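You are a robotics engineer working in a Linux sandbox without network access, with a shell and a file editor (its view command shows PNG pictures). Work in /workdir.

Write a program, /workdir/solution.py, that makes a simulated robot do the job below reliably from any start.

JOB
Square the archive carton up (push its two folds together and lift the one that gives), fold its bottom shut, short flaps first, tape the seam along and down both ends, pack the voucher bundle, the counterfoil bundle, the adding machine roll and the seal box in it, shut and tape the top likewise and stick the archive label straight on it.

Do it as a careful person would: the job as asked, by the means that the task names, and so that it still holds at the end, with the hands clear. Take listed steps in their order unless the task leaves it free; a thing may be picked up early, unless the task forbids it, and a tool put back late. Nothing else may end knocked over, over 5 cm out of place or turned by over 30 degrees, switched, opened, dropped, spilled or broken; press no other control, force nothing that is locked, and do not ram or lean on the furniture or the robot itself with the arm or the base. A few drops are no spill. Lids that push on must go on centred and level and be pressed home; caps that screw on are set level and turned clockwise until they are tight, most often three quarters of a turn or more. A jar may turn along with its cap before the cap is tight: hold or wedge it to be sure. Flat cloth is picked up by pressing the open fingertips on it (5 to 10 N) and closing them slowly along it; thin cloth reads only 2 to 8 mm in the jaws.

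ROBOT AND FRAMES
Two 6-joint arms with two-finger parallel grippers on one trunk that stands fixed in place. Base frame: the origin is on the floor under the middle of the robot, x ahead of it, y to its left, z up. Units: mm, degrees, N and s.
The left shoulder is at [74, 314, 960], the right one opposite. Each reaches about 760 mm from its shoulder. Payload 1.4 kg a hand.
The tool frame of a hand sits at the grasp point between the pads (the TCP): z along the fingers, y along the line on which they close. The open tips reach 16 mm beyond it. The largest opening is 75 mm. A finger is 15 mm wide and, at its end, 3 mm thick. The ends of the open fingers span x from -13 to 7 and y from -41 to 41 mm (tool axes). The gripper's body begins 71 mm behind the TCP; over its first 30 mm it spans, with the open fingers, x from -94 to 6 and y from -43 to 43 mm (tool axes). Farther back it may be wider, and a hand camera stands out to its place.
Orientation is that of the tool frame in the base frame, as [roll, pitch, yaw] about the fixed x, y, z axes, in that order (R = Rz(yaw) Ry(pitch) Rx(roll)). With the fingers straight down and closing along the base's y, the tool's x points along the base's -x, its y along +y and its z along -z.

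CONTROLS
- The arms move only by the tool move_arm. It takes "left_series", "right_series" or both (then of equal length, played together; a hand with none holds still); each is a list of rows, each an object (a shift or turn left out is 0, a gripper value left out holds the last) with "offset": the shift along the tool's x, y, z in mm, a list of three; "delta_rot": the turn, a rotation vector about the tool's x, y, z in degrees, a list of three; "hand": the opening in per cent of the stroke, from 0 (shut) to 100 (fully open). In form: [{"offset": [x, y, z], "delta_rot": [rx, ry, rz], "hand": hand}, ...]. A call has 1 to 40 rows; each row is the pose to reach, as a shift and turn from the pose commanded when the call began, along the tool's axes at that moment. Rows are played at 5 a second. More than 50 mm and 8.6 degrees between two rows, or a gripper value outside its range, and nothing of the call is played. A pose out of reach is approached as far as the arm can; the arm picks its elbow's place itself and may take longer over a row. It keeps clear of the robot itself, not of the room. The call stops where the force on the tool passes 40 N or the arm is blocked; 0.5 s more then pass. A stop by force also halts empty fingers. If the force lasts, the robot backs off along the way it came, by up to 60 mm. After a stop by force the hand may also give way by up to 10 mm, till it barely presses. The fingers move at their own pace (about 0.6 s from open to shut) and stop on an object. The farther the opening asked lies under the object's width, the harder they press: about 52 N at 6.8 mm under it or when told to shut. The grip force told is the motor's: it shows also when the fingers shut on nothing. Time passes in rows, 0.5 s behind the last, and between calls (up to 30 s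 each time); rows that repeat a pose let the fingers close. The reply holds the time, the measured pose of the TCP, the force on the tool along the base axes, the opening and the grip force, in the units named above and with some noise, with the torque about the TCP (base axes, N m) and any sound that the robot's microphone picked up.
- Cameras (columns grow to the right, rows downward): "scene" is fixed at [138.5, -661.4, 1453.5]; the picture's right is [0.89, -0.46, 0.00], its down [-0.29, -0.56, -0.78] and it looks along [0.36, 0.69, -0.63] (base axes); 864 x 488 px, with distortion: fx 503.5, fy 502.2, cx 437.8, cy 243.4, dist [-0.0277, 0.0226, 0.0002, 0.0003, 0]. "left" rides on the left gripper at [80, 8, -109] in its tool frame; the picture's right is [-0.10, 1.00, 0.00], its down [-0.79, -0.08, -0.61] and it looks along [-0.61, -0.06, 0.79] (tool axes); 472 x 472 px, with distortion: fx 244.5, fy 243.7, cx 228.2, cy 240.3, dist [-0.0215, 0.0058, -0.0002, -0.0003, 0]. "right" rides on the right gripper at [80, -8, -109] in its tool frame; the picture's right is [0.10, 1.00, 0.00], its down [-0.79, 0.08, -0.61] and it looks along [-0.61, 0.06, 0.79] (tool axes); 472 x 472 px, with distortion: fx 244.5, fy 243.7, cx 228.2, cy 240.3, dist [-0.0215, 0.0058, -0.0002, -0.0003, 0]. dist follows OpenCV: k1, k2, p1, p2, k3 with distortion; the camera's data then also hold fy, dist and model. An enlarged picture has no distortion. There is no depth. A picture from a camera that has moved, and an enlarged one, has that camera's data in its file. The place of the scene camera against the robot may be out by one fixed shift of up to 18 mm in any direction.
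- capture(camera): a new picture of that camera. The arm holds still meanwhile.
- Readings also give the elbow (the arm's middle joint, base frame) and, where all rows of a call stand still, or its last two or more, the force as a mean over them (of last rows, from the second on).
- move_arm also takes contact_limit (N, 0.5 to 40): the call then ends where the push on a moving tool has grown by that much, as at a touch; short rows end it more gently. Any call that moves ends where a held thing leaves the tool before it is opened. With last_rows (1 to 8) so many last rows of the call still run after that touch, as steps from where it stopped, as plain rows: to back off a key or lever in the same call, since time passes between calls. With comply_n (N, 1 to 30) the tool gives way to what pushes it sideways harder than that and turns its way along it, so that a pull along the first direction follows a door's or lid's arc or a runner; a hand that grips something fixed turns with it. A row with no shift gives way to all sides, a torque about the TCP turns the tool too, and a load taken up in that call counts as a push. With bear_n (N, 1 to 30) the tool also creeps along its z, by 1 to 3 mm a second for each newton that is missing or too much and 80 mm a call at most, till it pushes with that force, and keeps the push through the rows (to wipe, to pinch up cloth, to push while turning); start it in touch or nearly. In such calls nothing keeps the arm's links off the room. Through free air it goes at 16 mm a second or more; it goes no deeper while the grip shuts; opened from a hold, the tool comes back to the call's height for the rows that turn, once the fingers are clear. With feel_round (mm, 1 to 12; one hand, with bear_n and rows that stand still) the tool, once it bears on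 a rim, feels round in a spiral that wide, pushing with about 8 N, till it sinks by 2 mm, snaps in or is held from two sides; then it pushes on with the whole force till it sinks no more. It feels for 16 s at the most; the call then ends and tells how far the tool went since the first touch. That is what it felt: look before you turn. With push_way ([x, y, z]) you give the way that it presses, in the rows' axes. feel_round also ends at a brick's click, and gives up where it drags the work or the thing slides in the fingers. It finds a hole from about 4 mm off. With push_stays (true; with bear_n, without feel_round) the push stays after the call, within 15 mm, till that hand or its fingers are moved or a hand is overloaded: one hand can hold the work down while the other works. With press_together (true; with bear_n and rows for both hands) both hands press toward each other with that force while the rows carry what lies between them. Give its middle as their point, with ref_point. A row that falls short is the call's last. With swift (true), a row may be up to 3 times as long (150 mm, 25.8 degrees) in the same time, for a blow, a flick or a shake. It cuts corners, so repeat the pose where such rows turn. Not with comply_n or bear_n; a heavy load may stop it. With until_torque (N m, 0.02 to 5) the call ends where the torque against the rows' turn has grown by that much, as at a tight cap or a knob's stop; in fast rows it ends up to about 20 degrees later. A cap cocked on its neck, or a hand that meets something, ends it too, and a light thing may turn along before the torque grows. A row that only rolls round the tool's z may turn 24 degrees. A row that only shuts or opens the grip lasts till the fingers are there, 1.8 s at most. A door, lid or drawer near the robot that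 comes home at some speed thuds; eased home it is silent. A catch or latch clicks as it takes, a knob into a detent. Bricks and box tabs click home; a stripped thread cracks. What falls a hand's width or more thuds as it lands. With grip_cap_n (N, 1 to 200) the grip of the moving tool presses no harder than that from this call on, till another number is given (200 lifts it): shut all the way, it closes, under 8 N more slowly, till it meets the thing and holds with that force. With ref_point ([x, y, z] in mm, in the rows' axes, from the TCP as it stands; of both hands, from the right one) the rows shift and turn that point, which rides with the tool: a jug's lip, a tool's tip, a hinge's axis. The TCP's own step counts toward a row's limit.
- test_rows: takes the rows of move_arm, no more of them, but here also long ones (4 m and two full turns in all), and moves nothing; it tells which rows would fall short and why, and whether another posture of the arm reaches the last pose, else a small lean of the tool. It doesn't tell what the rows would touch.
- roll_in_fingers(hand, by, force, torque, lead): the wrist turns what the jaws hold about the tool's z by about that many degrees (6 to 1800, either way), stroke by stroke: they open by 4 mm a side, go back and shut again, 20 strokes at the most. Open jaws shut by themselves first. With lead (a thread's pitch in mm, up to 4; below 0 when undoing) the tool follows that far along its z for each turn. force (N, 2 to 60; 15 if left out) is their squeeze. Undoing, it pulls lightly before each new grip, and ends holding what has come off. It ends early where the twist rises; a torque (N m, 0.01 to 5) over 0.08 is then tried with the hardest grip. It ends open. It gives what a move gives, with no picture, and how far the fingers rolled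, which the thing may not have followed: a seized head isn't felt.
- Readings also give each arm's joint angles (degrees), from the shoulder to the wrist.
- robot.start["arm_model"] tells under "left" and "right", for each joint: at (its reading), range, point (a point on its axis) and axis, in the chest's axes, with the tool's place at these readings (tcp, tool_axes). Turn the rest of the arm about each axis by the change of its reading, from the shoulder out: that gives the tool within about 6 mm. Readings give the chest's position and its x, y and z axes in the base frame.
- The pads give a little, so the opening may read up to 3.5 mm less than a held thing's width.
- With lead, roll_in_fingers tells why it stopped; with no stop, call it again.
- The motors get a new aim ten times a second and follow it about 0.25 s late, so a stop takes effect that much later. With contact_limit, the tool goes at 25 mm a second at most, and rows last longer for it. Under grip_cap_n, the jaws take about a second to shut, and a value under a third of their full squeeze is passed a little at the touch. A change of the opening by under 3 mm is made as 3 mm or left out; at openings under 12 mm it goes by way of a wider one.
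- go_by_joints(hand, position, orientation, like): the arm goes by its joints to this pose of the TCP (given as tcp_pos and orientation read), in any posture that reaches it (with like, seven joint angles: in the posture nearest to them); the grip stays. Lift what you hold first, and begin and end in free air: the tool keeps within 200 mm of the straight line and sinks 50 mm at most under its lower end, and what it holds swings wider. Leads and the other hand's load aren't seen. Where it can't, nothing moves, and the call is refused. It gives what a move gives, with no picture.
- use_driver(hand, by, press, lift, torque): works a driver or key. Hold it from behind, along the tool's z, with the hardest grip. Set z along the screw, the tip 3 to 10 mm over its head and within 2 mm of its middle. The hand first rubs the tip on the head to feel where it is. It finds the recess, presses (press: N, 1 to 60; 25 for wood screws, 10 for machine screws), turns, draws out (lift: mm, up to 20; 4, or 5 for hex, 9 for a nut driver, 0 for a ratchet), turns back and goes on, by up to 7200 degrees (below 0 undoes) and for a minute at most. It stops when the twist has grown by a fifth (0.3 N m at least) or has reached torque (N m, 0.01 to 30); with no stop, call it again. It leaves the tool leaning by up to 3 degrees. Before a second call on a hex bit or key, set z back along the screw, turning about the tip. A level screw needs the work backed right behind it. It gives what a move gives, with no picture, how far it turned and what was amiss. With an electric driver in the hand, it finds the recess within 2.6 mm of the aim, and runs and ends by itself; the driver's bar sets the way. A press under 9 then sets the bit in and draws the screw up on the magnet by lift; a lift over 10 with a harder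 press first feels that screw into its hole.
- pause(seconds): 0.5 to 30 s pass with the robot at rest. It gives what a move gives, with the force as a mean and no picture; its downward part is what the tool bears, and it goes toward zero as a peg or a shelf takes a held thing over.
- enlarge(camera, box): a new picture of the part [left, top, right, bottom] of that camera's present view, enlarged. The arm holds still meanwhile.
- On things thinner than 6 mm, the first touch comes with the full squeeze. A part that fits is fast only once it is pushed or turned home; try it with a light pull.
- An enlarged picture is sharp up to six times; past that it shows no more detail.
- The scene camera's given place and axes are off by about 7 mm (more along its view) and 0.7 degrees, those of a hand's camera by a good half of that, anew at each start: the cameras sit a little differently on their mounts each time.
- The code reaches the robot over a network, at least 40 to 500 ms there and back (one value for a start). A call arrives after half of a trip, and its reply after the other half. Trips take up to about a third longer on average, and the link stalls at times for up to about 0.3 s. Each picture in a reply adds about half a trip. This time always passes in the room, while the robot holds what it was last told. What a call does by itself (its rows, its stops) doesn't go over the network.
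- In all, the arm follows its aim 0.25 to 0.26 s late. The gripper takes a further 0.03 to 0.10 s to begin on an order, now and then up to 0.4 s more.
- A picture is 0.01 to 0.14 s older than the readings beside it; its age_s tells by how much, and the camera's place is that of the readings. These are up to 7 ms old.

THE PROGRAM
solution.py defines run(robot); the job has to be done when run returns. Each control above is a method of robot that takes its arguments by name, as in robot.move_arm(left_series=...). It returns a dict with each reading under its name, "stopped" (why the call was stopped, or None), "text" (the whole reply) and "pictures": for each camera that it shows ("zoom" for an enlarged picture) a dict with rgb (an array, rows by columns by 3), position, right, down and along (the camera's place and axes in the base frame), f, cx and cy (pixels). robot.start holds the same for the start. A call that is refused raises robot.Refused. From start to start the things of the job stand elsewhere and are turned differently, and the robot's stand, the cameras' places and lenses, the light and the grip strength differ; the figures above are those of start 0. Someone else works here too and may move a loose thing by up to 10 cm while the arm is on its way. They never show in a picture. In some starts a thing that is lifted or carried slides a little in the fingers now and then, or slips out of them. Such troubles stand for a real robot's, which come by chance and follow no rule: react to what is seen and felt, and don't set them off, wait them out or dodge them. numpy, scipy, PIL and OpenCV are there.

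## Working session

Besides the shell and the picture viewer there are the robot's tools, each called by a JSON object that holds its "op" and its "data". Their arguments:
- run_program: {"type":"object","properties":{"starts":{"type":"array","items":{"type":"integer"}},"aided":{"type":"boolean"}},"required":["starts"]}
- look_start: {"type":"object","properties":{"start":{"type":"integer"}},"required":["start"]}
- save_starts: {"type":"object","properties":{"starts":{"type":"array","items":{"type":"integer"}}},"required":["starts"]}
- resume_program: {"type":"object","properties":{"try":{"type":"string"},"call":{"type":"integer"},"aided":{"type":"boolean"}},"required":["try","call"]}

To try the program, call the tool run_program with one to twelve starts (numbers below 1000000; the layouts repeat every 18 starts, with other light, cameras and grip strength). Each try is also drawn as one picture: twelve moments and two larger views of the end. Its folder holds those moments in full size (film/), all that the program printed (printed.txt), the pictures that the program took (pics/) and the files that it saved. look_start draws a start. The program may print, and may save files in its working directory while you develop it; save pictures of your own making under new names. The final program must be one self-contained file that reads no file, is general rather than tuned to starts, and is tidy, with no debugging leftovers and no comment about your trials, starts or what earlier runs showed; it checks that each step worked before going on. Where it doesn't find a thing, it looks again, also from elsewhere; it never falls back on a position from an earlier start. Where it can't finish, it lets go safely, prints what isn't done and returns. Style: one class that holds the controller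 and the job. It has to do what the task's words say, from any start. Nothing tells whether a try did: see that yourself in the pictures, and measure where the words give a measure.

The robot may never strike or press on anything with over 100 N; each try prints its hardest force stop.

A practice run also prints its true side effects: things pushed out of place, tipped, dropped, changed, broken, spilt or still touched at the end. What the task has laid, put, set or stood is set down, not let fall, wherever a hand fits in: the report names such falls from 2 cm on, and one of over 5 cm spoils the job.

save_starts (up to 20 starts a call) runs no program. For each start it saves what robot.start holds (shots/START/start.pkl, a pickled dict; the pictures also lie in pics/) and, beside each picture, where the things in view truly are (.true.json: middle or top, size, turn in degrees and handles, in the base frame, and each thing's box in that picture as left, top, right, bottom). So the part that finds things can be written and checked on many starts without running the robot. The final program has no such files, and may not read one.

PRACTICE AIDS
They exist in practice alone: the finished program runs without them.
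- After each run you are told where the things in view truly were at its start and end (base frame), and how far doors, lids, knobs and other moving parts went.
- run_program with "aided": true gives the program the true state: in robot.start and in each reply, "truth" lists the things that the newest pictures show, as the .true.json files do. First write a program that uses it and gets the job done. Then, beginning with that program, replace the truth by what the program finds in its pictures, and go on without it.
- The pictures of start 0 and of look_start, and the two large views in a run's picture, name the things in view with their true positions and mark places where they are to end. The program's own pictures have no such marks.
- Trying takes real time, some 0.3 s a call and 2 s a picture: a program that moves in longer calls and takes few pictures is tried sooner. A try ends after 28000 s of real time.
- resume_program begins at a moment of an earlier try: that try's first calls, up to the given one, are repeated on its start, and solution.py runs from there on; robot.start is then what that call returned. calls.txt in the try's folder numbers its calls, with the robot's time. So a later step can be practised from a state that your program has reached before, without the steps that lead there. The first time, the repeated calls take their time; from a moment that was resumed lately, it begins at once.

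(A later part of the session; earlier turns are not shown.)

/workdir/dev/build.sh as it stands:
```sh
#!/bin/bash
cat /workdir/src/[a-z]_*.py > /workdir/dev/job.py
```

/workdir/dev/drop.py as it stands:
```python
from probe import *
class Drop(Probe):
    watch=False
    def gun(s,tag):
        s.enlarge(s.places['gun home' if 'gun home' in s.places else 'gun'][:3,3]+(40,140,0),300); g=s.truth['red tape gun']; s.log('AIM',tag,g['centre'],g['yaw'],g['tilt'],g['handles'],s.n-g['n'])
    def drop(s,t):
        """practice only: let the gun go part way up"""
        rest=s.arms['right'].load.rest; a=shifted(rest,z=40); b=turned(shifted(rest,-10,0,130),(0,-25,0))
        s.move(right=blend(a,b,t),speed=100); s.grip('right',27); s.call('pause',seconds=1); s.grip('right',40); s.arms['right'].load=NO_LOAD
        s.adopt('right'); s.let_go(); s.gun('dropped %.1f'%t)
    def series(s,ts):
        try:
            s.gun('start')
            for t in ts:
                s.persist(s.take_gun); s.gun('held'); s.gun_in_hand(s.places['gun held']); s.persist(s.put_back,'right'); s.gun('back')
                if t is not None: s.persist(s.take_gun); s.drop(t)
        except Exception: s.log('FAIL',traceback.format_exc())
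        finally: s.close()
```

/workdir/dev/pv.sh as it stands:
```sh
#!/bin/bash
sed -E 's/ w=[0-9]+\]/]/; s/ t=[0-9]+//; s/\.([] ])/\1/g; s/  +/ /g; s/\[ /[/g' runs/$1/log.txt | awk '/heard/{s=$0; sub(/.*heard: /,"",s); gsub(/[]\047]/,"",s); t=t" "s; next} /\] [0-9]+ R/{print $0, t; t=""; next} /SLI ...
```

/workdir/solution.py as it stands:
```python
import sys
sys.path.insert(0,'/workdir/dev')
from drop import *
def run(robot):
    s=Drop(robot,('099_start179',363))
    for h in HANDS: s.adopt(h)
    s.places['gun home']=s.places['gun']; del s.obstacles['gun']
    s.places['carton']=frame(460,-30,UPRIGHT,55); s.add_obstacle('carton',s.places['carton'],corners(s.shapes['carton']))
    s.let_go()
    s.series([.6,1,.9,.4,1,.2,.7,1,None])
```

{"op": "resume_program", "data": {"try": "098_start179", "call": 442, "aided": true}}

```text
start 179: the program ran to its end; ended at 1496 s after 497 calls; force stops 0; side effects: none; picture: runs/105_start179/film.png
truly, at the start (base frame, mm): archive carton middle [447.0, 141.0, 752.0], turned -70.0 degrees; voucher bundle middle [389.0, 392.0, 776.0], turned -87.0 degrees; archive carton inside top [409.0, 128.0, 828.0], turned -70.0 degrees; counterfoil bundle middle [587.0, 401.0, 774.0], turned -87.0 degrees; adding machine roll middle [486.0, 441.0, 781.0], turned -87.0 degrees; seal box middle [490.0, 353.0, 777.0], turned -87.0 degrees; archive label middle [402.0, -287.0, 837.0], turned -89.0 degrees; archive carton back bottom flap middle [418.0, -28.0, 761.0], turned to 0.0 degrees (shut 90.0, open 0.0); archive carton front bottom flap middle [368.0, 113.0, 752.0], turned to 0.0 degrees (shut 90.0, open 0.0); archive carton left bottom flap middle [360.0, 147.0, 758.0], turned to 0.0 degrees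 (shut 90.0, open 0.0); archive carton right bottom flap middle [433.0, -60.0, 754.0], turned to -0.0 degrees (shut 90.0, open 0.0); archive carton back wall middle [497.0, 0.0, 761.0], turned to 178.0 degrees (shut 90.0, open 0.0); archive carton left wall middle [435.0, 174.0, 758.0], turned to 2.0 degrees (shut 90.0, open 0.0); archive carton right wall middle [509.0, -34.0, 754.0], turned to 2.0 degrees (shut 90.0, open 0.0); archive carton back top flap middle [576.0, 28.0, 761.0], turned to 0.0 degrees (shut 90.0, open 0.0); label feeder middle [428.0, -286.0, 799.0], turned -89.0 degrees
truly, at the end (base frame, mm): archive carton middle [501.0, 35.0, 797.0], turned -35.0 degrees; archive label middle [401.0, -287.0, 837.0], turned -88.0 degrees; red tape gun middle [547.0, -367.0, 791.0], turned -86.0 degrees; label feeder middle [427.0, -286.0, 799.0], turned -88.0 degrees; tape board middle [485.0, -355.0, 764.0], turned -89.0 degrees; archive carton right wall middle [552.0, -93.0, 797.0], turned to 87.5 degrees (shut 90.0, open 0.0); archive carton right top flap middle [520.0, -73.0, 839.0], turned to 89.8 degrees (shut 90.0, open 0.0); goods board middle [491.0, 397.0, 764.0], turned -87.0 degrees; archive carton back wall middle [419.0, -95.0, 797.0], turned to 92.5 degrees (shut 90.0, open 0.0); archive carton back top flap middle [436.0, -70.0, 867.0], turned to 51.1 degrees (shut 90.0, open 0.0); archive carton back bottom flap middle [441.0, -64.0, 752.0], turned to 90.1 degrees (shut 90.0, open 0.0); white-clipped folder middle [845.0, -445.0, 763.0], turned -98.0 degrees; white-clipped folder cover middle [839.0, -458.0, 766.0], turned to -0.0 degrees (shut 0.0, open 182.0); navy folder middle [832.0, -485.0, 752.0], turned -97.0 degrees; archive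 carton left wall middle [368.0, 33.0, 797.0], turned to 87.5 degrees (shut 90.0, open 0.0); navy folder cover middle [827.0, -498.0, 754.0], turned to -0.0 degrees (shut 0.0, open 182.0)
truly, parts that move: archive carton back bottom flap turns from 90 (shut) to 0 (open) degrees: 0 at the start, 0 to 90.1 on the way, 90.1 at the end; archive carton front bottom flap turns from 90 (shut) to 0 (open) degrees: 0 at the start, 0 to 0 on the way, 0 at the end; archive carton left bottom flap turns from 90 (shut) to 0 (open) degrees: 0 at the start, 0 to 0 on the way, 0 at the end; archive carton right bottom flap turns from 90 (shut) to 0 (open) degrees: -0 at the start, -0 to 89.8 on the way, 89.8 at the end; archive carton back wall turns from 90 (shut) to 0 (open) degrees: 178 at the start, 92.5 to 178 on the way, 92.5 at the end; archive carton left wall turns from 90 (shut) to 0 (open) degrees: 2 at the start, 2 to 87.5 on the way, 87.5 at the end; archive carton right wall turns from 90 (shut) to 0 (open) degrees: 2 at the start, 2 to 87.5 on the way, 87.5 at the end; archive carton back top flap turns from 90 (shut) to 0 (open) degrees: 0 at the start, 0 to 51.1 on the way, 51.1 at the end
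Trouble: stopped in row 6 (right hand): the held thing left the tool; the commanded pose is now the measured one
Trouble: stopped in row 7 (right hand): the held thing left the tool; the commanded pose is now the measured one
Trouble: stopped in row 7 (right hand): the held thing left the tool; the commanded pose is now the measured one
```

```bash
cd /workdir; grep -E "AIM (d|s|b)|FOUND gun|TROUBLE Run|FAIL|Error|STOP|slide:" runs/105_start179/log.txt | sed -E 's/ w=[0-9]+\]/]/; s/ t=[0-9]+//; s/\.0//g' | cut -c1-110 | awk '!/slide:/||!s++{print} !/slide:/{s=0}'
```

```text
[364] AIM start [544, -332, 823] -62 29 [[489, -262, 857]] 0
[368] FOUND gun 3 [ 518.3 -324.8  791. ] -64.3 err [-27.7   9.2] 0.7 age 0
[371] FOUND gun 0 [ 518.2 -325.3  791. ] -64.4 err [-27.8   8.7] 0.6 age 0
[378] STOP move_arm stopped in row 6 (right hand): the held thing left the tool; the commanded pose is now the
[378] TROUBLE RuntimeError: stopped in row 6 (right hand): the held thing left the tool; the commanded pose is
[382] FOUND gun 3 [ 518.9 -321.4  791. ] -65.7 err [-31.1   5.6] 6.3 age 0
[385] FOUND gun 0 [ 522.  -317.7  791. ] -70.5 err [-28.    9.3] 1.5 age 0
[402] AIM back [549, -358, 791] -88 0 [[529, -265, 791]] 0
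[405] FOUND gun 0 [ 538.2 -356.   791. ] -88.2 err [-10.8   2. ] -0.2 age 0
[418] AIM dropped 0.6 [533, -347, 791] -84 0 [[506, -256, 791]] 0
[422] FOUND gun 0 [ 522.  -344.8  791. ] -83.9 err [-11.    2.2] 0.1 age 0
[425] FOUND gun 0 [ 522.3 -344.   791. ] -83.9 err [-10.7   3. ] 0.1 age 0
[435] FOUND gun 0 [ 540.1 -351.6  791. ] -84 err [-10.9   2.4] -0 age 0
[453] AIM back [548, -357, 791] -88 0 [[527, -264, 791]] 0
[456] FOUND gun 0 [ 536.7 -355.   791. ] -87.9 err [-11.3   2. ] 0.1 age 0
[469] AIM dropped 1 [537, -348, 791] -80 0 [[503, -259, 791]] 0
[473] FOUND gun 0 [ 525.8 -346.2  791. ] -79.9 err [-11.2   1.8] 0.1 age 0
[476] FOUND gun 0 [ 525.9 -345.6  791. ] -79.6 err [-11.1   2.4] 0.4 age 0
[486] FOUND gun 0 [ 537.2 -348.4  791. ] -80.3 err [-10.8   2.6] -0.3 age 0
[494] STOP move_arm stopped in row 7 (right hand): the held thing left the tool; the commanded pose is now the
[494] TROUBLE RuntimeError: stopped in row 7 (right hand): the held thing left the tool; the commanded pose is
[498] FOUND gun 0 [ 524.4 -332.2  791. ] -81.6 err [-10.6   1.8] 0.4 age 0
[501] FOUND gun 0 [ 524.3 -331.4  791. ] -81.6 err [-10.7   2.6] 0.4 age 0
[511] FOUND gun 0 [ 538.4 -345.   791. ] -81.9 err [-10.6   3. ] 0.1 age 0
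[529] AIM back [547, -360, 791] -87 0 [[525, -268, 791]] 0
[532] FOUND gun 0 [ 536.2 -358.7  791. ] -86.9 err [-10.8   1.3] 0.1 age 0
[545] AIM dropped 0.9 [530, -351, 791] -87 0 [[508, -259, 791]] 0
[549] FOUND gun 0 [ 519.4 -348.7  791. ] -87.3 err [-10.6   2.3] -0.3 age 0
[552] FOUND gun 0 [ 519.4 -348.3  791. ] -87.3 err [-10.6   2.7] -0.3 age 0
[562] FOUND gun 0 [ 543.1 -361.   791. ] -87.6 err [-10.9   2. ] 0.4 age 0
[580] AIM back [546, -361, 791] -86 0 [[523, -269, 791]] 0
[583] FOUND gun 0 [ 535.1 -359.7  791. ] -86.3 err [-10.9   1.3] -0.3 age 0
[596] AIM dropped 0.4 [538, -353, 791] -80 0 [[504, -264, 791]] 0
[600] FOUND gun 0 [ 527.5 -351.   791. ] -79.6 err [-10.5   2. ] 0.4 age 0
[603] FOUND gun 0 [ 527.5 -350.1  791. ] -79.9 err [-10.5   2.9] 0.1 age 0
[613] FOUND gun 0 [ 537.4 -353.7  791. ] -79.9 err [-10.6   2.3] 0.1 age 0
[631] AIM back [546, -359, 791] -86 0 [[523, -267, 791]] 0
[634] FOUND gun 0 [ 535.3 -357.1  791. ] -86.3 err [-10.7   1.9] -0.3 age 0
[647] AIM dropped 1 [530, -317, 791] -82 0 [[501, -226, 791]] 0
[651] FOUND gun 0 [ 519.7 -314.8  791. ] -82.3 err [-10.3   2.2] -0.3 age 0
[654] FOUND gun 0 [ 519.8 -314.2  791. ] -82.5 err [-10.2   2.8] -0.5 age 0
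[664] FOUND gun 0 [ 540.5 -361.1  791. ] -83.9 err [-10.5   2.9] 0.1 age 0
[682] AIM back [547, -360, 791] -87 0 [[524, -268, 791]] 0
[685] FOUND gun 0 [ 536.  -357.8  791. ] -86.7 err [-11.    2.2] 0.3 age 0
[693] STOP move_arm stopped in row 7 (right hand): the held thing left the tool; the commanded pose is now the
[693] TROUBLE RuntimeError: stopped in row 7 (right hand): the held thing left the tool; the commanded pose is
[697] FOUND gun 0 [ 517.1 -341.1  791. ] -86.9 err [-10.9   1.9] 0.1 age 0
[700] FOUND gun 0 [ 517.2 -340.6  791. ] -87.2 err [-10.8   2.4] -0.2 age 0
[710] FOUND gun 0 [ 542.6 -364.   791. ] -86.6 err [-10.4   2. ] 0.4 age 0
[723] AIM dropped 0.2 [537, -341, 791] -86 0 [[513, -249, 791]] 0
[727] FOUND gun 0 [ 525.6 -339.2  791. ] -85.8 err [-11.4   1.8] 0.2 age 0
[730] FOUND gun 0 [ 526.  -339.2  791. ] -85.8 err [-11.    1.8] 0.2 age 0
[740] FOUND gun 0 [ 541.6 -364.6  791. ] -85 err [-10.4   2.4] 0 age 0
[758] AIM back [546, -360, 791] -86 0 [[523, -268, 791]] 0
[761] FOUND gun 0 [ 535.3 -358.1  791. ] -86.6 err [-10.7   1.9] -0.6 age 0
[774] AIM dropped 0.7 [537, -358, 791] -86 0 [[513, -266, 791]] 0
[778] FOUND gun 0 [ 526.1 -356.3  791. ] -85.6 err [-10.9   1.7] 0.4 age 0
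[781] FOUND gun 0 [ 526.2 -355.8  791. ] -85.8 err [-10.8   2.2] 0.2 age 0
[791] FOUND gun 0 [ 542.  -358.5  791. ] -86.3 err [-11.    2.5] -0.3 age 0
[809] AIM back [548, -365, 791] -86 0 [[524, -273, 791]] 0
[812] FOUND gun 0 [ 536.5 -364.1  791. ] -86.1 err [-11.5   0.9] -0.1 age 0
[825] AIM dropped 1 [535, -350, 791] -91 0 [[520, -256, 791]] 0
[829] FOUND gun 0 [ 524.3 -347.9  791. ] -90.8 err [-10.7   2.1] 0.2 age 0
[832] FOUND gun 0 [ 524.4 -347.1  791. ] -91.2 err [-10.6   2.9] -0.2 age 0
[842] FOUND gun 0 [ 537.4 -376.   791. ] -91.5 err [-10.6   3. ] 0.5 age 0
[860] AIM back [547, -367, 791] -86 0 [[524, -275, 791]] 0
```

```bash
cd /workdir; bash dev/build.sh; awk 'length>120{print FILENAME": "FNR}' dev/job.py; python -m pyflakes dev/job.py 2>&1 | head; sed -n 1,25p dev/dry2.py | cut -c1-200
```

```text
python3.13: No module named pyflakes
"""dry run over layouts: no vision, reports misses and clearances per step"""
from off import *
import json
def layout(i):
    T={}
    for f in glob.glob(f'/workdir/shots/{i}/pics/*.true.json'):
        d=json.load(open(f)); d=d if isinstance(d,list) else d.get('things',d)
        for t in d: T[t['name']]=t
    T.setdefault('archive carton',dict(centre=[530,140],yaw=-90)); return T
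FOOT={0:675,1:672,3:608,4:704,5:656,7:665,8:625,9:660,13:622,14:607,15:714,16:648}
class Dry(CartonJob):
    def __init__(s,i):
        super().__init__(Fake(i)); s.T=layout(i); s.i=i; s.rep={}; s.step=''
        for a in s.arms.values(): a.flex=0
    def tp(s,n,z,d=90): return frame(*s.T[n]['centre'][:2],z,s.T[n]['yaw']+d)
    def survey(s):
        s.add_obstacle('deck', frame(), ((-150, -500, 600), (150, 500, 890)))
        s.travel(vec(*SURVEY[-1]),vec(*SURVEY[-1]),SHUT); return [None]*20
    def calibrate(s,shots): return LEAFLET
    def level(s,*a): pass
    def capture(s,h): return None
    def enlarge(s,*a): return []
    def locate(s,shots,shape,guess,*a):
        if shape is LABEL_SHAPE: return (guess if s.step=='stick_label' else s.tp('archive label',840)),1
        if shape is LEAFLET_SHAPE: return pose(LEAFLET[:3,:3],(FOOT.get(s.i,s.T['archive label']['centre'][0]+240)+80,-100,880)),1
```

```bash
cd /workdir; sed -n 26,60p dev/dry2.py | cut -c1-220
```

```text
        n=[n for n,g in GOODS.items() if shape[0][1]==g[1]][0]; return s.tp(n,762,90*(n=='seal box')),1
    def search(s,shots,options,turn):
        guess=options[0][1]
        if options[0][0] is FLAT_SHAPE and 'carton' not in s.places: guess=s.tp('archive carton',750)
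        return 1,0,guess
    def hide_behind_carton(s,*a): pass
    def tape_marks(s): return [[1]]
    def gun_in_hand(s,b): return b
    def grip(s,hand,opening,cap=200):
        super().grip(hand,opening,cap); f=sys._getframe(1)
        if opening==0: s.robot.op[hand]=s.arms[hand].opening=f.f_locals.get('widths',[3])[0]
        return s.arms[hand].opening
    def worst(s,key,v,info):
        f=sys._getframe(2)
        while f.f_code.co_name in('move','press','approach','roll','play','plan','travel','fold','<dictcomp>'): f=f.f_back
        k=(f.f_code.co_name,key)
        if v>s.rep.get(k,(-1e9,))[0]: s.rep[k]=(v,info,f.f_lineno)
    def plan(s,ways,*a):
        rows=super().plan(ways,*a)
        for h in rows: s.worst('turn '+h[0],apart(s.true_pose(h,rows[h][-1]),ways[h][-1])[1],'')
        return rows
    def play(s,rows,**o):
        for i in range(1,len(next(iter(rows.values()))),2):
            B=both(lambda h:s.balls(h,rows[h][i] if h in rows else s.arms[h].goal_q)); O=s.obstacles
            for h in rows:
                for n in O:
                    s.obstacles={n:O[n]}; b=B[h]
                    if n in('carton','desk','label') or n=='gun' and h=='right' or n in GOODS and s.step=='pack' or 'board' in n and s.step in('pack','tape_bottom','tape_top'): b=b[2*len(FINGER)+(n=='carton')*len(PALM):]
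                    s.worst(h[0]+' hits '+n.split()[0],-s.clearance(b),'')
            s.obstacles={}; s.worst('arms',-s.clearance(B['left'][16:],B['right']),''); s.obstacles=O
        super().play(rows,**o)
        for h in rows: s.robot.q[h]=s.arms[h].q=s.arms[h].goal_q.copy()
for i in map(int,sys.argv[1:]):
    c=Dry(i); t=time.time()
    for name,step in c.steps():
```

```bash
cd /workdir; sed -i "s/    def tape_marks(s): return \[\[1\]\]/    def tape_marks(s): return [[1]]\n    def note(s,r): super().note(dict(r,heard='rip'))/" dev/dry2.py; mkdir -p /tmp/dry; cd /tmp/dry; (for l in "0 1" "5 8" "13 16"; do python /workdir/dev/dry2.py $l > "o_${l// /_}.txt" 2>&1 & done; wait); cat o_0_1.txt o_5_8.txt o_13_16.txt | cut -c1-260 | head -40; cd /workdir; cp -r src src_106; cp dev/job.py solution.py
```

```text
0 t 709 cpu 23 flat [475.  16.] work [440. -30.] push_folds r hits tape 1 | upend turn r 9 | take_gun r hits tape 5 | lay_tape r hits carton 52 | put_back r hits desk 14 | put_back r hits tape 26 | take_good l hits goods 3 | stow l hits desk 9 | stow l hits ca
1 t 697 cpu 21 flat [480. -68.] work [440. -46.] push_folds r hits feeder 5 | push_folds r hits tape 5 | take_gun r hits tape 5 | lay_tape r hits carton 52 | put_back r hits desk 14 | put_back r hits tape 26 | take_good l hits goods 3 | stow l hits desk 9 | st
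5 t 712 cpu 53 flat [480. -35.] work [440. -30.] push_folds r hits feeder -2 | push_folds r hits tape 1 | take_gun r hits tape 5 | lay_tape r hits carton 52 | put_back r hits desk 14 | put_back r hits tape 26 | take_good l hits goods 6 | stow l hits desk 9 | s
8 t 729 cpu 35 flat [ 480. -104.] work [440. -57.] upend turn l 5 | take_gun r hits tape 5 | lay_tape r hits carton 52 | put_back r hits desk 14 | put_back r hits tape 26 | take_good l hits goods 3 | stow l hits desk 10 | stow l hits carton 87 | stow turn l 20
13 t 700 cpu 21 flat [480. -84.] work [440. -40.] take_gun r hits tape 5 | lay_tape r hits carton 52 | put_back r hits desk 14 | put_back r hits tape 26 | take_good l hits goods 3 | stow l hits desk 9 | stow l hits carton 87 | stow turn l 17
16 t 689 cpu 41 flat [480. -13.] work [440. -30.] upend turn r 9 | take_gun r hits tape 5 | lay_tape r hits carton 52 | put_back r hits desk 14 | put_back r hits tape 26 | take_good l hits goods 3 | stow l hits desk 9 | stow l hits carton 87 | stow turn l 15
```

{"op": "run_program", "data": {"starts": [196,197,198,199,200,201,202,203,204,205,206,207], "aided": false}}

```text
start 196: the program ran to its end; ended at 927 s after 454 calls; force stops 0; side effects: none; picture: runs/106_start196/film.png
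truly, at the start (base frame, mm): archive carton middle [480.0, -10.0, 752.0], turned -90.0 degrees; voucher bundle middle [394.0, 282.0, 776.0], turned -99.0 degrees; archive carton inside top [440.0, -10.0, 828.0], turned -90.0 degrees; counterfoil bundle middle [590.0, 251.0, 774.0], turned -99.0 degrees; adding machine roll middle [499.0, 310.0, 781.0], turned -99.0 degrees; seal box middle [485.0, 223.0, 777.0], turned -99.0 degrees; archive label middle [413.0, -400.0, 837.0], turned -90.0 degrees; archive carton back bottom flap middle [396.0, -160.0, 761.0], turned to 0.0 degrees (shut 90.0, open 0.0); archive carton front bottom flap middle [396.0, -10.0, 752.0], turned to 0.0 degrees (shut 90.0, open 0.0); archive carton right bottom flap middle [400.0, -195.0, 754.0], turned to -0.0 degrees (shut 90.0, open 0.0); archive carton left bottom flap middle [400.0, 25.0, 758.0], turned to 0.0 degrees (shut 90.0, open 0.0); archive carton back wall middle [480.0, -160.0, 761.0], turned to 178.0 degrees (shut 90.0, open 0.0); archive carton right wall middle [480.0, -195.0, 754.0], turned to 2.0 degrees (shut 90.0, open 0.0); archive carton left wall middle [480.0, 25.0, 758.0], turned to 2.0 degrees (shut 90.0, open 0.0); goods board middle [495.0, 266.0, 764.0], turned -99.0 degrees; archive carton back top flap middle [564.0, -160.0, 761.0], turned to 0.0 degrees (shut 90.0, open 0.0)
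truly, at the end (base frame, mm): archive carton middle [526.0, -26.0, 797.0], turned -90.0 degrees; archive label middle [484.0, -26.0, 845.0], turned 0.0 degrees; label feeder middle [439.0, -400.0, 799.0], turned -90.0 degrees; tape board middle [495.0, -470.0, 764.0], turned -90.0 degrees; goods board middle [495.0, 266.0, 764.0], turned -99.0 degrees; red tape gun middle [554.0, -476.0, 791.0], turned -91.0 degrees; archive carton right wall middle [450.0, -141.0, 797.0], turned to 87.4 degrees (shut 90.0, open 0.0); archive carton right top flap middle [448.0, -103.0, 839.0], turned to 90.4 degrees (shut 90.0, open 0.0); archive carton left wall middle [449.0, 83.0, 797.0], turned to 87.4 degrees (shut 90.0, open 0.0); archive carton right bottom flap middle [448.0, -103.0, 755.0], turned to 89.7 degrees (shut 90.0, open 0.0); archive carton left top flap middle [451.0, 44.0, 839.0], turned to 89.8 degrees (shut 90.0, open 0.0); archive carton back top flap middle [411.0, -33.0, 843.0], turned to 90.1 degrees (shut 90.0, open 0.0); archive carton back wall middle [373.0, -33.0, 797.0], turned to 92.6 degrees (shut 90.0, open 0.0); archive carton front top flap middle [488.0, -26.0, 843.0], turned to 90.1 degrees (shut 90.0, open 0.0)
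truly, parts that move: archive carton back bottom flap turns from 90 (shut) to 0 (open) degrees: 0 at the start, -6.7 to 90.4 on the way, 90 at the end; archive carton front bottom flap turns from 90 (shut) to 0 (open) degrees: 0 at the start, 0 to 90.4 on the way, 90 at the end; archive carton right bottom flap turns from 90 (shut) to 0 (open) degrees: -0 at the start, -0 to 159.4 on the way, 89.7 at the end; archive carton left bottom flap turns from 90 (shut) to 0 (open) degrees: 0 at the start, 0 to 163.4 on the way, 89.7 at the end; archive carton back wall turns from 90 (shut) to 0 (open) degrees: 178 at the start, 45 to 178 on the way, 92.6 at the end; archive carton right wall turns from 90 (shut) to 0 (open) degrees: 2 at the start, 2 to 135 on the way, 87.4 at the end; archive carton left wall turns from 90 (shut) to 0 (open) degrees: 2 at the start, 2 to 135 on the way, 87.4 at the end; archive carton back top flap turns from 90 (shut) to 0 (open) degrees: 0 at the start, 0 to 90.3 on the way, 90.1 at the end

start 197: the program ran to its end; ended at 812 s after 476 calls; force stops 1, the hardest at 40 N; side effects: none; picture: runs/106_start197/film.png
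truly, at the start (base frame, mm): archive carton middle [447.0, 141.0, 752.0], turned -70.0 degrees; voucher bundle middle [389.0, 392.0, 776.0], turned -87.0 degrees; archive carton inside top [409.0, 128.0, 828.0], turned -70.0 degrees; counterfoil bundle middle [587.0, 401.0, 774.0], turned -87.0 degrees; adding machine roll middle [486.0, 441.0, 781.0], turned -87.0 degrees; seal box middle [490.0, 353.0, 777.0], turned -87.0 degrees; archive label middle [402.0, -287.0, 837.0], turned -89.0 degrees; archive carton front bottom flap middle [368.0, 113.0, 752.0], turned to 0.0 degrees (shut 90.0, open 0.0); archive carton back bottom flap middle [418.0, -28.0, 761.0], turned to 0.0 degrees (shut 90.0, open 0.0); archive carton left bottom flap middle [360.0, 147.0, 758.0], turned to 0.0 degrees (shut 90.0, open 0.0); archive carton left wall middle [435.0, 174.0, 758.0], turned to 2.0 degrees (shut 90.0, open 0.0); archive carton back wall middle [497.0, 0.0, 761.0], turned to 178.0 degrees (shut 90.0, open 0.0); goods board middle [491.0, 397.0, 764.0], turned -87.0 degrees; archive carton left top flap middle [510.0, 201.0, 758.0], turned to 0.0 degrees (shut 90.0, open 0.0); archive carton front top flap middle [526.0, 169.0, 752.0], turned to 0.0 degrees (shut 90.0, open 0.0); archive carton back top flap middle [576.0, 28.0, 761.0], turned to 0.0 degrees (shut 90.0, open 0.0)
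truly, at the end (base frame, mm): archive carton middle [538.0, -32.0, 797.0], turned -91.0 degrees; archive label middle [498.0, -34.0, 846.0], turned 0.0 degrees; label feeder middle [428.0, -286.0, 799.0], turned -89.0 degrees; tape board middle [485.0, -355.0, 764.0], turned -89.0 degrees; goods board middle [491.0, 397.0, 764.0], turned -87.0 degrees; red tape gun middle [551.0, -354.0, 791.0], turned -90.0 degrees; archive carton right wall middle [459.0, -146.0, 797.0], turned to 87.4 degrees (shut 90.0, open 0.0); archive carton right top flap middle [458.0, -108.0, 838.0], turned to 91.5 degrees (shut 90.0, open 0.0); archive carton left wall middle [463.0, 78.0, 797.0], turned to 87.4 degrees (shut 90.0, open 0.0); archive carton back top flap middle [422.0, -37.0, 843.0], turned to 90.2 degrees (shut 90.0, open 0.0); archive carton left top flap middle [464.0, 40.0, 839.0], turned to 90.0 degrees (shut 90.0, open 0.0); archive carton back wall middle [384.0, -36.0, 797.0], turned to 92.6 degrees (shut 90.0, open 0.0); archive carton front top flap middle [500.0, -31.0, 843.0], turned to 90.3 degrees (shut 90.0, open 0.0); archive carton back bottom flap middle [422.0, -37.0, 752.0], turned to 90.0 degrees (shut 90.0, open 0.0); stationery drawer middle [464.0, 100.0, 637.0], slid to 0.0 (shut 0.0, open 270.0)
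truly, parts that move: archive carton front bottom flap turns from 90 (shut) to 0 (open) degrees: 0 at the start, 0 to 90.4 on the way, 90 at the end; archive carton back bottom flap turns from 90 (shut) to 0 (open) degrees: 0 at the start, -6.9 to 90.4 on the way, 90 at the end; archive carton left bottom flap turns from 90 (shut) to 0 (open) degrees: 0 at the start, 0 to 164.8 on the way, 89.7 at the end; archive carton left wall turns from 90 (shut) to 0 (open) degrees: 2 at the start, 2 to 135 on the way, 87.4 at the end; archive carton back wall turns from 90 (shut) to 0 (open) degrees: 178 at the start, 45 to 178 on the way, 92.6 at the end; archive carton left top flap turns from 90 (shut) to 0 (open) degrees: 0 at the start, 0 to 107.1 on the way, 90 at the end; archive carton front top flap turns from 90 (shut) to 0 (open) degrees: 0 at the start, -6.8 to 90.3 on the way, 90.3 at the end; archive carton back top flap turns from 90 (shut) to 0 (open) degrees: 0 at the start, -0.5 to 90.3 on the way, 90.2 at the end
Trouble: stopped in row 6 (right hand): the force on the tool passed its limit at 40 N (the readings are from after the stop); the commanded pose is now the measured one

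start 198: the program ran to its end; ended at 960 s after 473 calls; force stops 0; side effects: none; picture: runs/106_start198/film.png
truly, at the start (base frame, mm): archive carton middle [497.0, 48.0, 752.0], turned -114.0 degrees; voucher bundle middle [446.0, 282.0, 776.0], turned -93.0 degrees; archive carton inside top [461.0, 65.0, 828.0], turned -114.0 degrees; counterfoil bundle middle [643.0, 273.0, 774.0], turned -93.0 degrees; adding machine roll middle [546.0, 322.0, 781.0], turned -93.0 degrees; seal box middle [542.0, 234.0, 777.0], turned -93.0 degrees; archive label middle [403.0, -369.0, 837.0], turned -90.0 degrees; label feeder middle [429.0, -369.0, 799.0], turned -90.0 degrees; tape board middle [485.0, -439.0, 764.0], turned -90.0 degrees; red tape gun middle [550.0, -440.0, 791.0], turned -90.0 degrees; archive carton right wall middle [421.0, -120.0, 754.0], turned to 2.0 degrees (shut 90.0, open 0.0); archive carton right top flap middle [493.0, -153.0, 754.0], turned to -0.0 degrees (shut 90.0, open 0.0); archive carton right bottom flap middle [348.0, -87.0, 754.0], turned to -0.0 degrees (shut 90.0, open 0.0); archive carton back wall middle [435.0, -88.0, 761.0], turned to 178.0 degrees (shut 90.0, open 0.0); archive carton back top flap middle [512.0, -123.0, 761.0], turned to 0.0 degrees (shut 90.0, open 0.0); archive carton back bottom flap middle [359.0, -53.0, 761.0], turned to 0.0 degrees (shut 90.0, open 0.0)
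truly, at the end (base frame, mm): archive carton middle [510.0, -30.0, 797.0], turned -91.0 degrees; archive label middle [468.0, -28.0, 845.0], turned -1.0 degrees; label feeder middle [429.0, -369.0, 799.0], turned -90.0 degrees; tape board middle [485.0, -439.0, 764.0], turned -90.0 degrees; red tape gun middle [550.0, -441.0, 791.0], turned -91.0 degrees; archive carton right wall middle [430.0, -144.0, 797.0], turned to 87.4 degrees (shut 90.0, open 0.0); goods board middle [547.0, 278.0, 764.0], turned -93.0 degrees; archive carton right top flap middle [430.0, -106.0, 839.0], turned to 90.0 degrees (shut 90.0, open 0.0); archive carton left wall middle [435.0, 80.0, 797.0], turned to 87.4 degrees (shut 90.0, open 0.0); archive carton back top flap middle [394.0, -34.0, 843.0], turned to 90.2 degrees (shut 90.0, open 0.0); archive carton left top flap middle [436.0, 42.0, 839.0], turned to 89.9 degrees (shut 90.0, open 0.0); archive carton back wall middle [356.0, -34.0, 797.0], turned to 92.6 degrees (shut 90.0, open 0.0); archive carton front top flap middle [471.0, -30.0, 843.0], turned to 90.3 degrees (shut 90.0, open 0.0)
truly, parts that move: archive carton right wall turns from 90 (shut) to 0 (open) degrees: 2 at the start, 2 to 92 on the way, 87.4 at the end; archive carton right top flap turns from 90 (shut) to 0 (open) degrees: -0 at the start, -0 to 157.6 on the way, 90 at the end; archive carton right bottom flap turns from 90 (shut) to 0 (open) degrees: -0 at the start, -0 to 161.9 on the way, 89.7 at the end; archive carton back wall turns from 90 (shut) to 0 (open) degrees: 178 at the start, 45 to 178 on the way, 92.6 at the end; archive carton back top flap turns from 90 (shut) to 0 (open) degrees: 0 at the start, 0 to 90.3 on the way, 90.2 at the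 end; archive carton back bottom flap turns from 90 (shut) to 0 (open) degrees: 0 at the start, -7.5 to 90.4 on the way, 90 at the end; archive carton left bottom flap turns from 90 (shut) to 0 (open) degrees: 0 at the start, 0 to 162.4 on the way, 89.7 at the end; archive carton front bottom flap turns from 90 (shut) to 0 (open) degrees: 0 at the start, 0 to 90.4 on the way, 90 at the end

start 199: the program ran to its end; ended at 939 s after 473 calls; force stops 0; side effects: none; picture: runs/106_start199/film.png
truly, at the start (base frame, mm): archive carton middle [472.0, -55.0, 752.0], turned -85.0 degrees; voucher bundle middle [394.0, 182.0, 776.0], turned -87.0 degrees; archive carton inside top [432.0, -59.0, 828.0], turned -85.0 degrees; counterfoil bundle middle [592.0, 191.0, 774.0], turned -87.0 degrees; adding machine roll middle [491.0, 230.0, 781.0], turned -87.0 degrees; seal box middle [495.0, 143.0, 777.0], turned -87.0 degrees; archive label middle [397.0, -451.0, 837.0], turned -86.0 degrees; archive carton back bottom flap middle [400.0, -212.0, 761.0], turned to 0.0 degrees (shut 90.0, open 0.0); archive carton front bottom flap middle [388.0, -62.0, 752.0], turned to 0.0 degrees (shut 90.0, open 0.0); archive carton left bottom flap middle [389.0, -27.0, 758.0], turned to 0.0 degrees (shut 90.0, open 0.0); archive carton back wall middle [484.0, -205.0, 761.0], turned to 178.0 degrees (shut 90.0, open 0.0); archive carton left wall middle [469.0, -20.0, 758.0], turned to 2.0 degrees (shut 90.0, open 0.0); archive carton back top flap middle [567.0, -198.0, 761.0], turned to 0.0 degrees (shut 90.0, open 0.0); label feeder middle [423.0, -450.0, 799.0], turned -86.0 degrees; archive carton front top flap middle [555.0, -49.0, 752.0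], turned to 0.0 degrees (shut 90.0, open 0.0); archive carton left top flap middle [548.0, -14.0, 758.0], turned to 0.0 degrees (shut 90.0, open 0.0)
truly, at the end (base frame, mm): archive carton middle [530.0, -51.0, 797.0], turned -92.0 degrees; archive label middle [490.0, -51.0, 846.0], turned -1.0 degrees; label feeder middle [424.0, -450.0, 799.0], turned -86.0 degrees; archive carton right wall middle [450.0, -164.0, 797.0], turned to 87.4 degrees (shut 90.0, open 0.0); tape board middle [484.0, -516.0, 764.0], turned -86.0 degrees; archive carton right top flap middle [450.0, -125.0, 837.0], turned to 92.5 degrees (shut 90.0, open 0.0); goods board middle [496.0, 187.0, 764.0], turned -87.0 degrees; red tape gun middle [548.0, -521.0, 791.0], turned -87.0 degrees; archive carton back top flap middle [415.0, -54.0, 843.0], turned to 90.2 degrees (shut 90.0, open 0.0); archive carton back wall middle [377.0, -53.0, 797.0], turned to 92.6 degrees (shut 90.0, open 0.0); archive carton left wall middle [457.0, 60.0, 797.0], turned to 87.4 degrees (shut 90.0, open 0.0); archive carton front top flap middle [492.0, -50.0, 843.0], turned to 90.1 degrees (shut 90.0, open 0.0); archive carton left top flap middle [457.0, 22.0, 839.0], turned to 89.8 degrees (shut 90.0, open 0.0); archive carton left bottom flap middle [457.0, 22.0, 755.0], turned to 89.7 degrees (shut 90.0, open 0.0); stationery drawer middle [464.0, -100.0, 637.0], slid to 0.0 (shut 0.0, open 270.0)
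truly, parts that move: archive carton back bottom flap turns from 90 (shut) to 0 (open) degrees: 0 at the start, -6.8 to 90.4 on the way, 90 at the end; archive carton front bottom flap turns from 90 (shut) to 0 (open) degrees: 0 at the start, -0.4 to 90.4 on the way, 90 at the end; archive carton left bottom flap turns from 90 (shut) to 0 (open) degrees: 0 at the start, 0 to 163.3 on the way, 89.7 at the end; archive carton back wall turns from 90 (shut) to 0 (open) degrees: 178 at the start, 45 to 178 on the way, 92.6 at the end; archive carton left wall turns from 90 (shut) to 0 (open) degrees: 2 at the start, 2 to 135 on the way, 87.4 at the end; archive carton back top flap turns from 90 (shut) to 0 (open) degrees: 0 at the start, -0.9 to 90.3 on the way, 90.2 at the end; archive carton front top flap turns from 90 (shut) to 0 (open) degrees: 0 at the start, -6.6 to 90.3 on the way, 90.1 at the end; archive carton left top flap turns from 90 (shut) to 0 (open) degrees: 0 at the start, -1.5 to 103.4 on the way, 89.8 at the end
Trouble: stopped in row 4 (left hand): the held thing left the tool; the commanded pose is now the measured one

start 200: the program ran to its end; ended at 786 s after 461 calls; force stops 0; side effects: none; picture: runs/106_start200/film.png
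truly, at the start (base frame, mm): archive carton middle [495.0, 0.0, 752.0], turned -84.0 degrees; voucher bundle middle [424.0, 219.0, 776.0], turned -88.0 degrees; archive carton inside top [456.0, -4.0, 828.0], turned -84.0 degrees; counterfoil bundle middle [622.0, 227.0, 774.0], turned -88.0 degrees; adding machine roll middle [522.0, 267.0, 781.0], turned -88.0 degrees; seal box middle [525.0, 179.0, 777.0], turned -88.0 degrees; archive label middle [443.0, -396.0, 837.0], turned -90.0 degrees; archive carton back bottom flap middle [427.0, -158.0, 761.0], turned to 0.0 degrees (shut 90.0, open 0.0); archive carton front bottom flap middle [412.0, -8.0, 752.0], turned to 0.0 degrees (shut 90.0, open 0.0); archive carton left bottom flap middle [412.0, 27.0, 758.0], turned to 0.0 degrees (shut 90.0, open 0.0); archive carton back wall middle [510.0, -149.0, 761.0], turned to 178.0 degrees (shut 90.0, open 0.0); archive carton left wall middle [492.0, 35.0, 758.0], turned to 2.0 degrees (shut 90.0, open 0.0); archive carton back top flap middle [594.0, -141.0, 761.0], turned to 0.0 degrees (shut 90.0, open 0.0); archive carton front top flap middle [579.0, 8.0, 752.0], turned to 0.0 degrees (shut 90.0, open 0.0); archive carton left top flap middle [571.0, 43.0, 758.0], turned to 0.0 degrees (shut 90.0, open 0.0); label feeder middle [469.0, -396.0, 799.0], turned -90.0 degrees
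truly, at the end (base frame, mm): archive carton middle [547.0, -29.0, 797.0], turned -89.0 degrees; archive label middle [504.0, -28.0, 845.0], turned 2.0 degrees; label feeder middle [469.0, -396.0, 799.0], turned -90.0 degrees; tape board middle [524.0, -466.0, 764.0], turned -90.0 degrees; archive carton right wall middle [472.0, -145.0, 797.0], turned to 87.4 degrees (shut 90.0, open 0.0); goods board middle [526.0, 223.0, 764.0], turned -88.0 degrees; archive carton right top flap middle [469.0, -107.0, 839.0], turned to 89.9 degrees (shut 90.0, open 0.0); red tape gun middle [586.0, -476.0, 791.0], turned -91.0 degrees; archive carton left wall middle [468.0, 78.0, 797.0], turned to 87.4 degrees (shut 90.0, open 0.0); archive carton back top flap middle [431.0, -37.0, 843.0], turned to 90.2 degrees (shut 90.0, open 0.0); archive carton back wall middle [393.0, -38.0, 797.0], turned to 92.6 degrees (shut 90.0, open 0.0); archive carton left top flap middle [470.0, 40.0, 839.0], turned to 89.9 degrees (shut 90.0, open 0.0); archive carton front top flap middle [508.0, -30.0, 843.0], turned to 90.1 degrees (shut 90.0, open 0.0)
truly, parts that move: archive carton back bottom flap turns from 90 (shut) to 0 (open) degrees: 0 at the start, -6.1 to 90.4 on the way, 90 at the end; archive carton front bottom flap turns from 90 (shut) to 0 (open) degrees: 0 at the start, 0 to 90.4 on the way, 90 at the end; archive carton left bottom flap turns from 90 (shut) to 0 (open) degrees: 0 at the start, 0 to 164.2 on the way, 89.7 at the end; archive carton back wall turns from 90 (shut) to 0 (open) degrees: 178 at the start, 45 to 178 on the way, 92.6 at the end; archive carton left wall turns from 90 (shut) to 0 (open) degrees: 2 at the start, 2 to 135 on the way, 87.4 at the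 end; archive carton back top flap turns from 90 (shut) to 0 (open) degrees: 0 at the start, -0.9 to 90.3 on the way, 90.2 at the end; archive carton front top flap turns from 90 (shut) to 0 (open) degrees: 0 at the start, -5.5 to 90.3 on the way, 90.1 at the end; archive carton left top flap turns from 90 (shut) to 0 (open) degrees: 0 at the start, -1.4 to 108.8 on the way, 89.9 at the end

start 201: the program ran to its end; ended at 805 s after 460 calls; force stops 0; side effects: none; picture: runs/106_start201/film.png
truly, at the start (base frame, mm): archive carton middle [383.0, 58.0, 752.0], turned -88.0 degrees; voucher bundle middle [343.0, 342.0, 776.0], turned -94.0 degrees; archive carton inside top [343.0, 57.0, 828.0], turned -88.0 degrees; counterfoil bundle middle [541.0, 328.0, 774.0], turned -94.0 degrees; adding machine roll middle [445.0, 379.0, 781.0], turned -94.0 degrees; archive label middle [358.0, -317.0, 837.0], turned -90.0 degrees; label feeder middle [384.0, -317.0, 799.0], turned -90.0 degrees; tape board middle [440.0, -387.0, 764.0], turned -90.0 degrees; red tape gun middle [504.0, -388.0, 791.0], turned -90.0 degrees; archive carton right bottom flap middle [310.0, -130.0, 754.0], turned to -0.0 degrees (shut 90.0, open 0.0); archive carton right wall middle [390.0, -127.0, 754.0], turned to 2.0 degrees (shut 90.0, open 0.0); archive carton back bottom flap middle [305.0, -95.0, 761.0], turned to 0.0 degrees (shut 90.0, open 0.0); goods board middle [445.0, 335.0, 764.0], turned -94.0 degrees; archive carton back wall middle [389.0, -91.0, 761.0], turned to 178.0 degrees (shut 90.0, open 0.0); archive carton right top flap middle [470.0, -123.0, 754.0], turned to -0.0 degrees (shut 90.0, open 0.0); archive carton back top flap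 middle [472.0, -88.0, 761.0], turned to 0.0 degrees (shut 90.0, open 0.0)
truly, at the end (base frame, mm): archive carton middle [523.0, -36.0, 797.0], turned -93.0 degrees; archive label middle [481.0, -35.0, 846.0], turned -3.0 degrees; label feeder middle [384.0, -317.0, 799.0], turned -90.0 degrees; tape board middle [440.0, -387.0, 764.0], turned -90.0 degrees; goods board middle [445.0, 335.0, 764.0], turned -94.0 degrees; red tape gun middle [503.0, -389.0, 791.0], turned -90.0 degrees; archive carton right wall middle [441.0, -147.0, 797.0], turned to 87.4 degrees (shut 90.0, open 0.0); archive carton right top flap middle [442.0, -109.0, 839.0], turned to 89.9 degrees (shut 90.0, open 0.0); archive carton left wall middle [452.0, 77.0, 797.0], turned to 87.4 degrees (shut 90.0, open 0.0); archive carton back top flap middle [408.0, -37.0, 843.0], turned to 90.2 degrees (shut 90.0, open 0.0); archive carton left top flap middle [452.0, 38.0, 839.0], turned to 89.8 degrees (shut 90.0, open 0.0); archive carton back wall middle [370.0, -35.0, 797.0], turned to 92.6 degrees (shut 90.0, open 0.0); archive carton front top flap middle [485.0, -34.0, 843.0], turned to 90.1 degrees (shut 90.0, open 0.0); archive carton back bottom flap middle [408.0, -37.0, 752.0], turned to 90.0 degrees (shut 90.0, open 0.0); index card middle [710.0, 370.0, 751.0], turned -87.0 degrees
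truly, parts that move: archive carton right bottom flap turns from 90 (shut) to 0 (open) degrees: -0 at the start, -0 to 160.9 on the way, 89.7 at the end; archive carton right wall turns from 90 (shut) to 0 (open) degrees: 2 at the start, 2 to 91 on the way, 87.4 at the end; archive carton back bottom flap turns from 90 (shut) to 0 (open) degrees: 0 at the start, -7.6 to 90.3 on the way, 90 at the end; archive carton back wall turns from 90 (shut) to 0 (open) degrees: 178 at the start, 45 to 178 on the way, 92.6 at the end; archive carton right top flap turns from 90 (shut) to 0 (open) degrees: -0 at the start, -0 to 160.4 on the way, 89.9 at the end; archive carton back top flap turns from 90 (shut) to 0 (open) degrees: 0 at the start, 0 to 90.3 on the way, 90.2 at the end; archive carton left bottom flap turns from 90 (shut) to 0 (open) degrees: 0 at the start, 0 to 160 on the way, 89.7 at the end; archive carton left wall turns from 90 (shut) to 0 (open) degrees: 2 at the start, 2 to 135 on the way, 87.4 at the end

start 202: the program ran to its end; ended at 1063 s after 478 calls; force stops 0; side effects: none; picture: runs/106_start202/film.png
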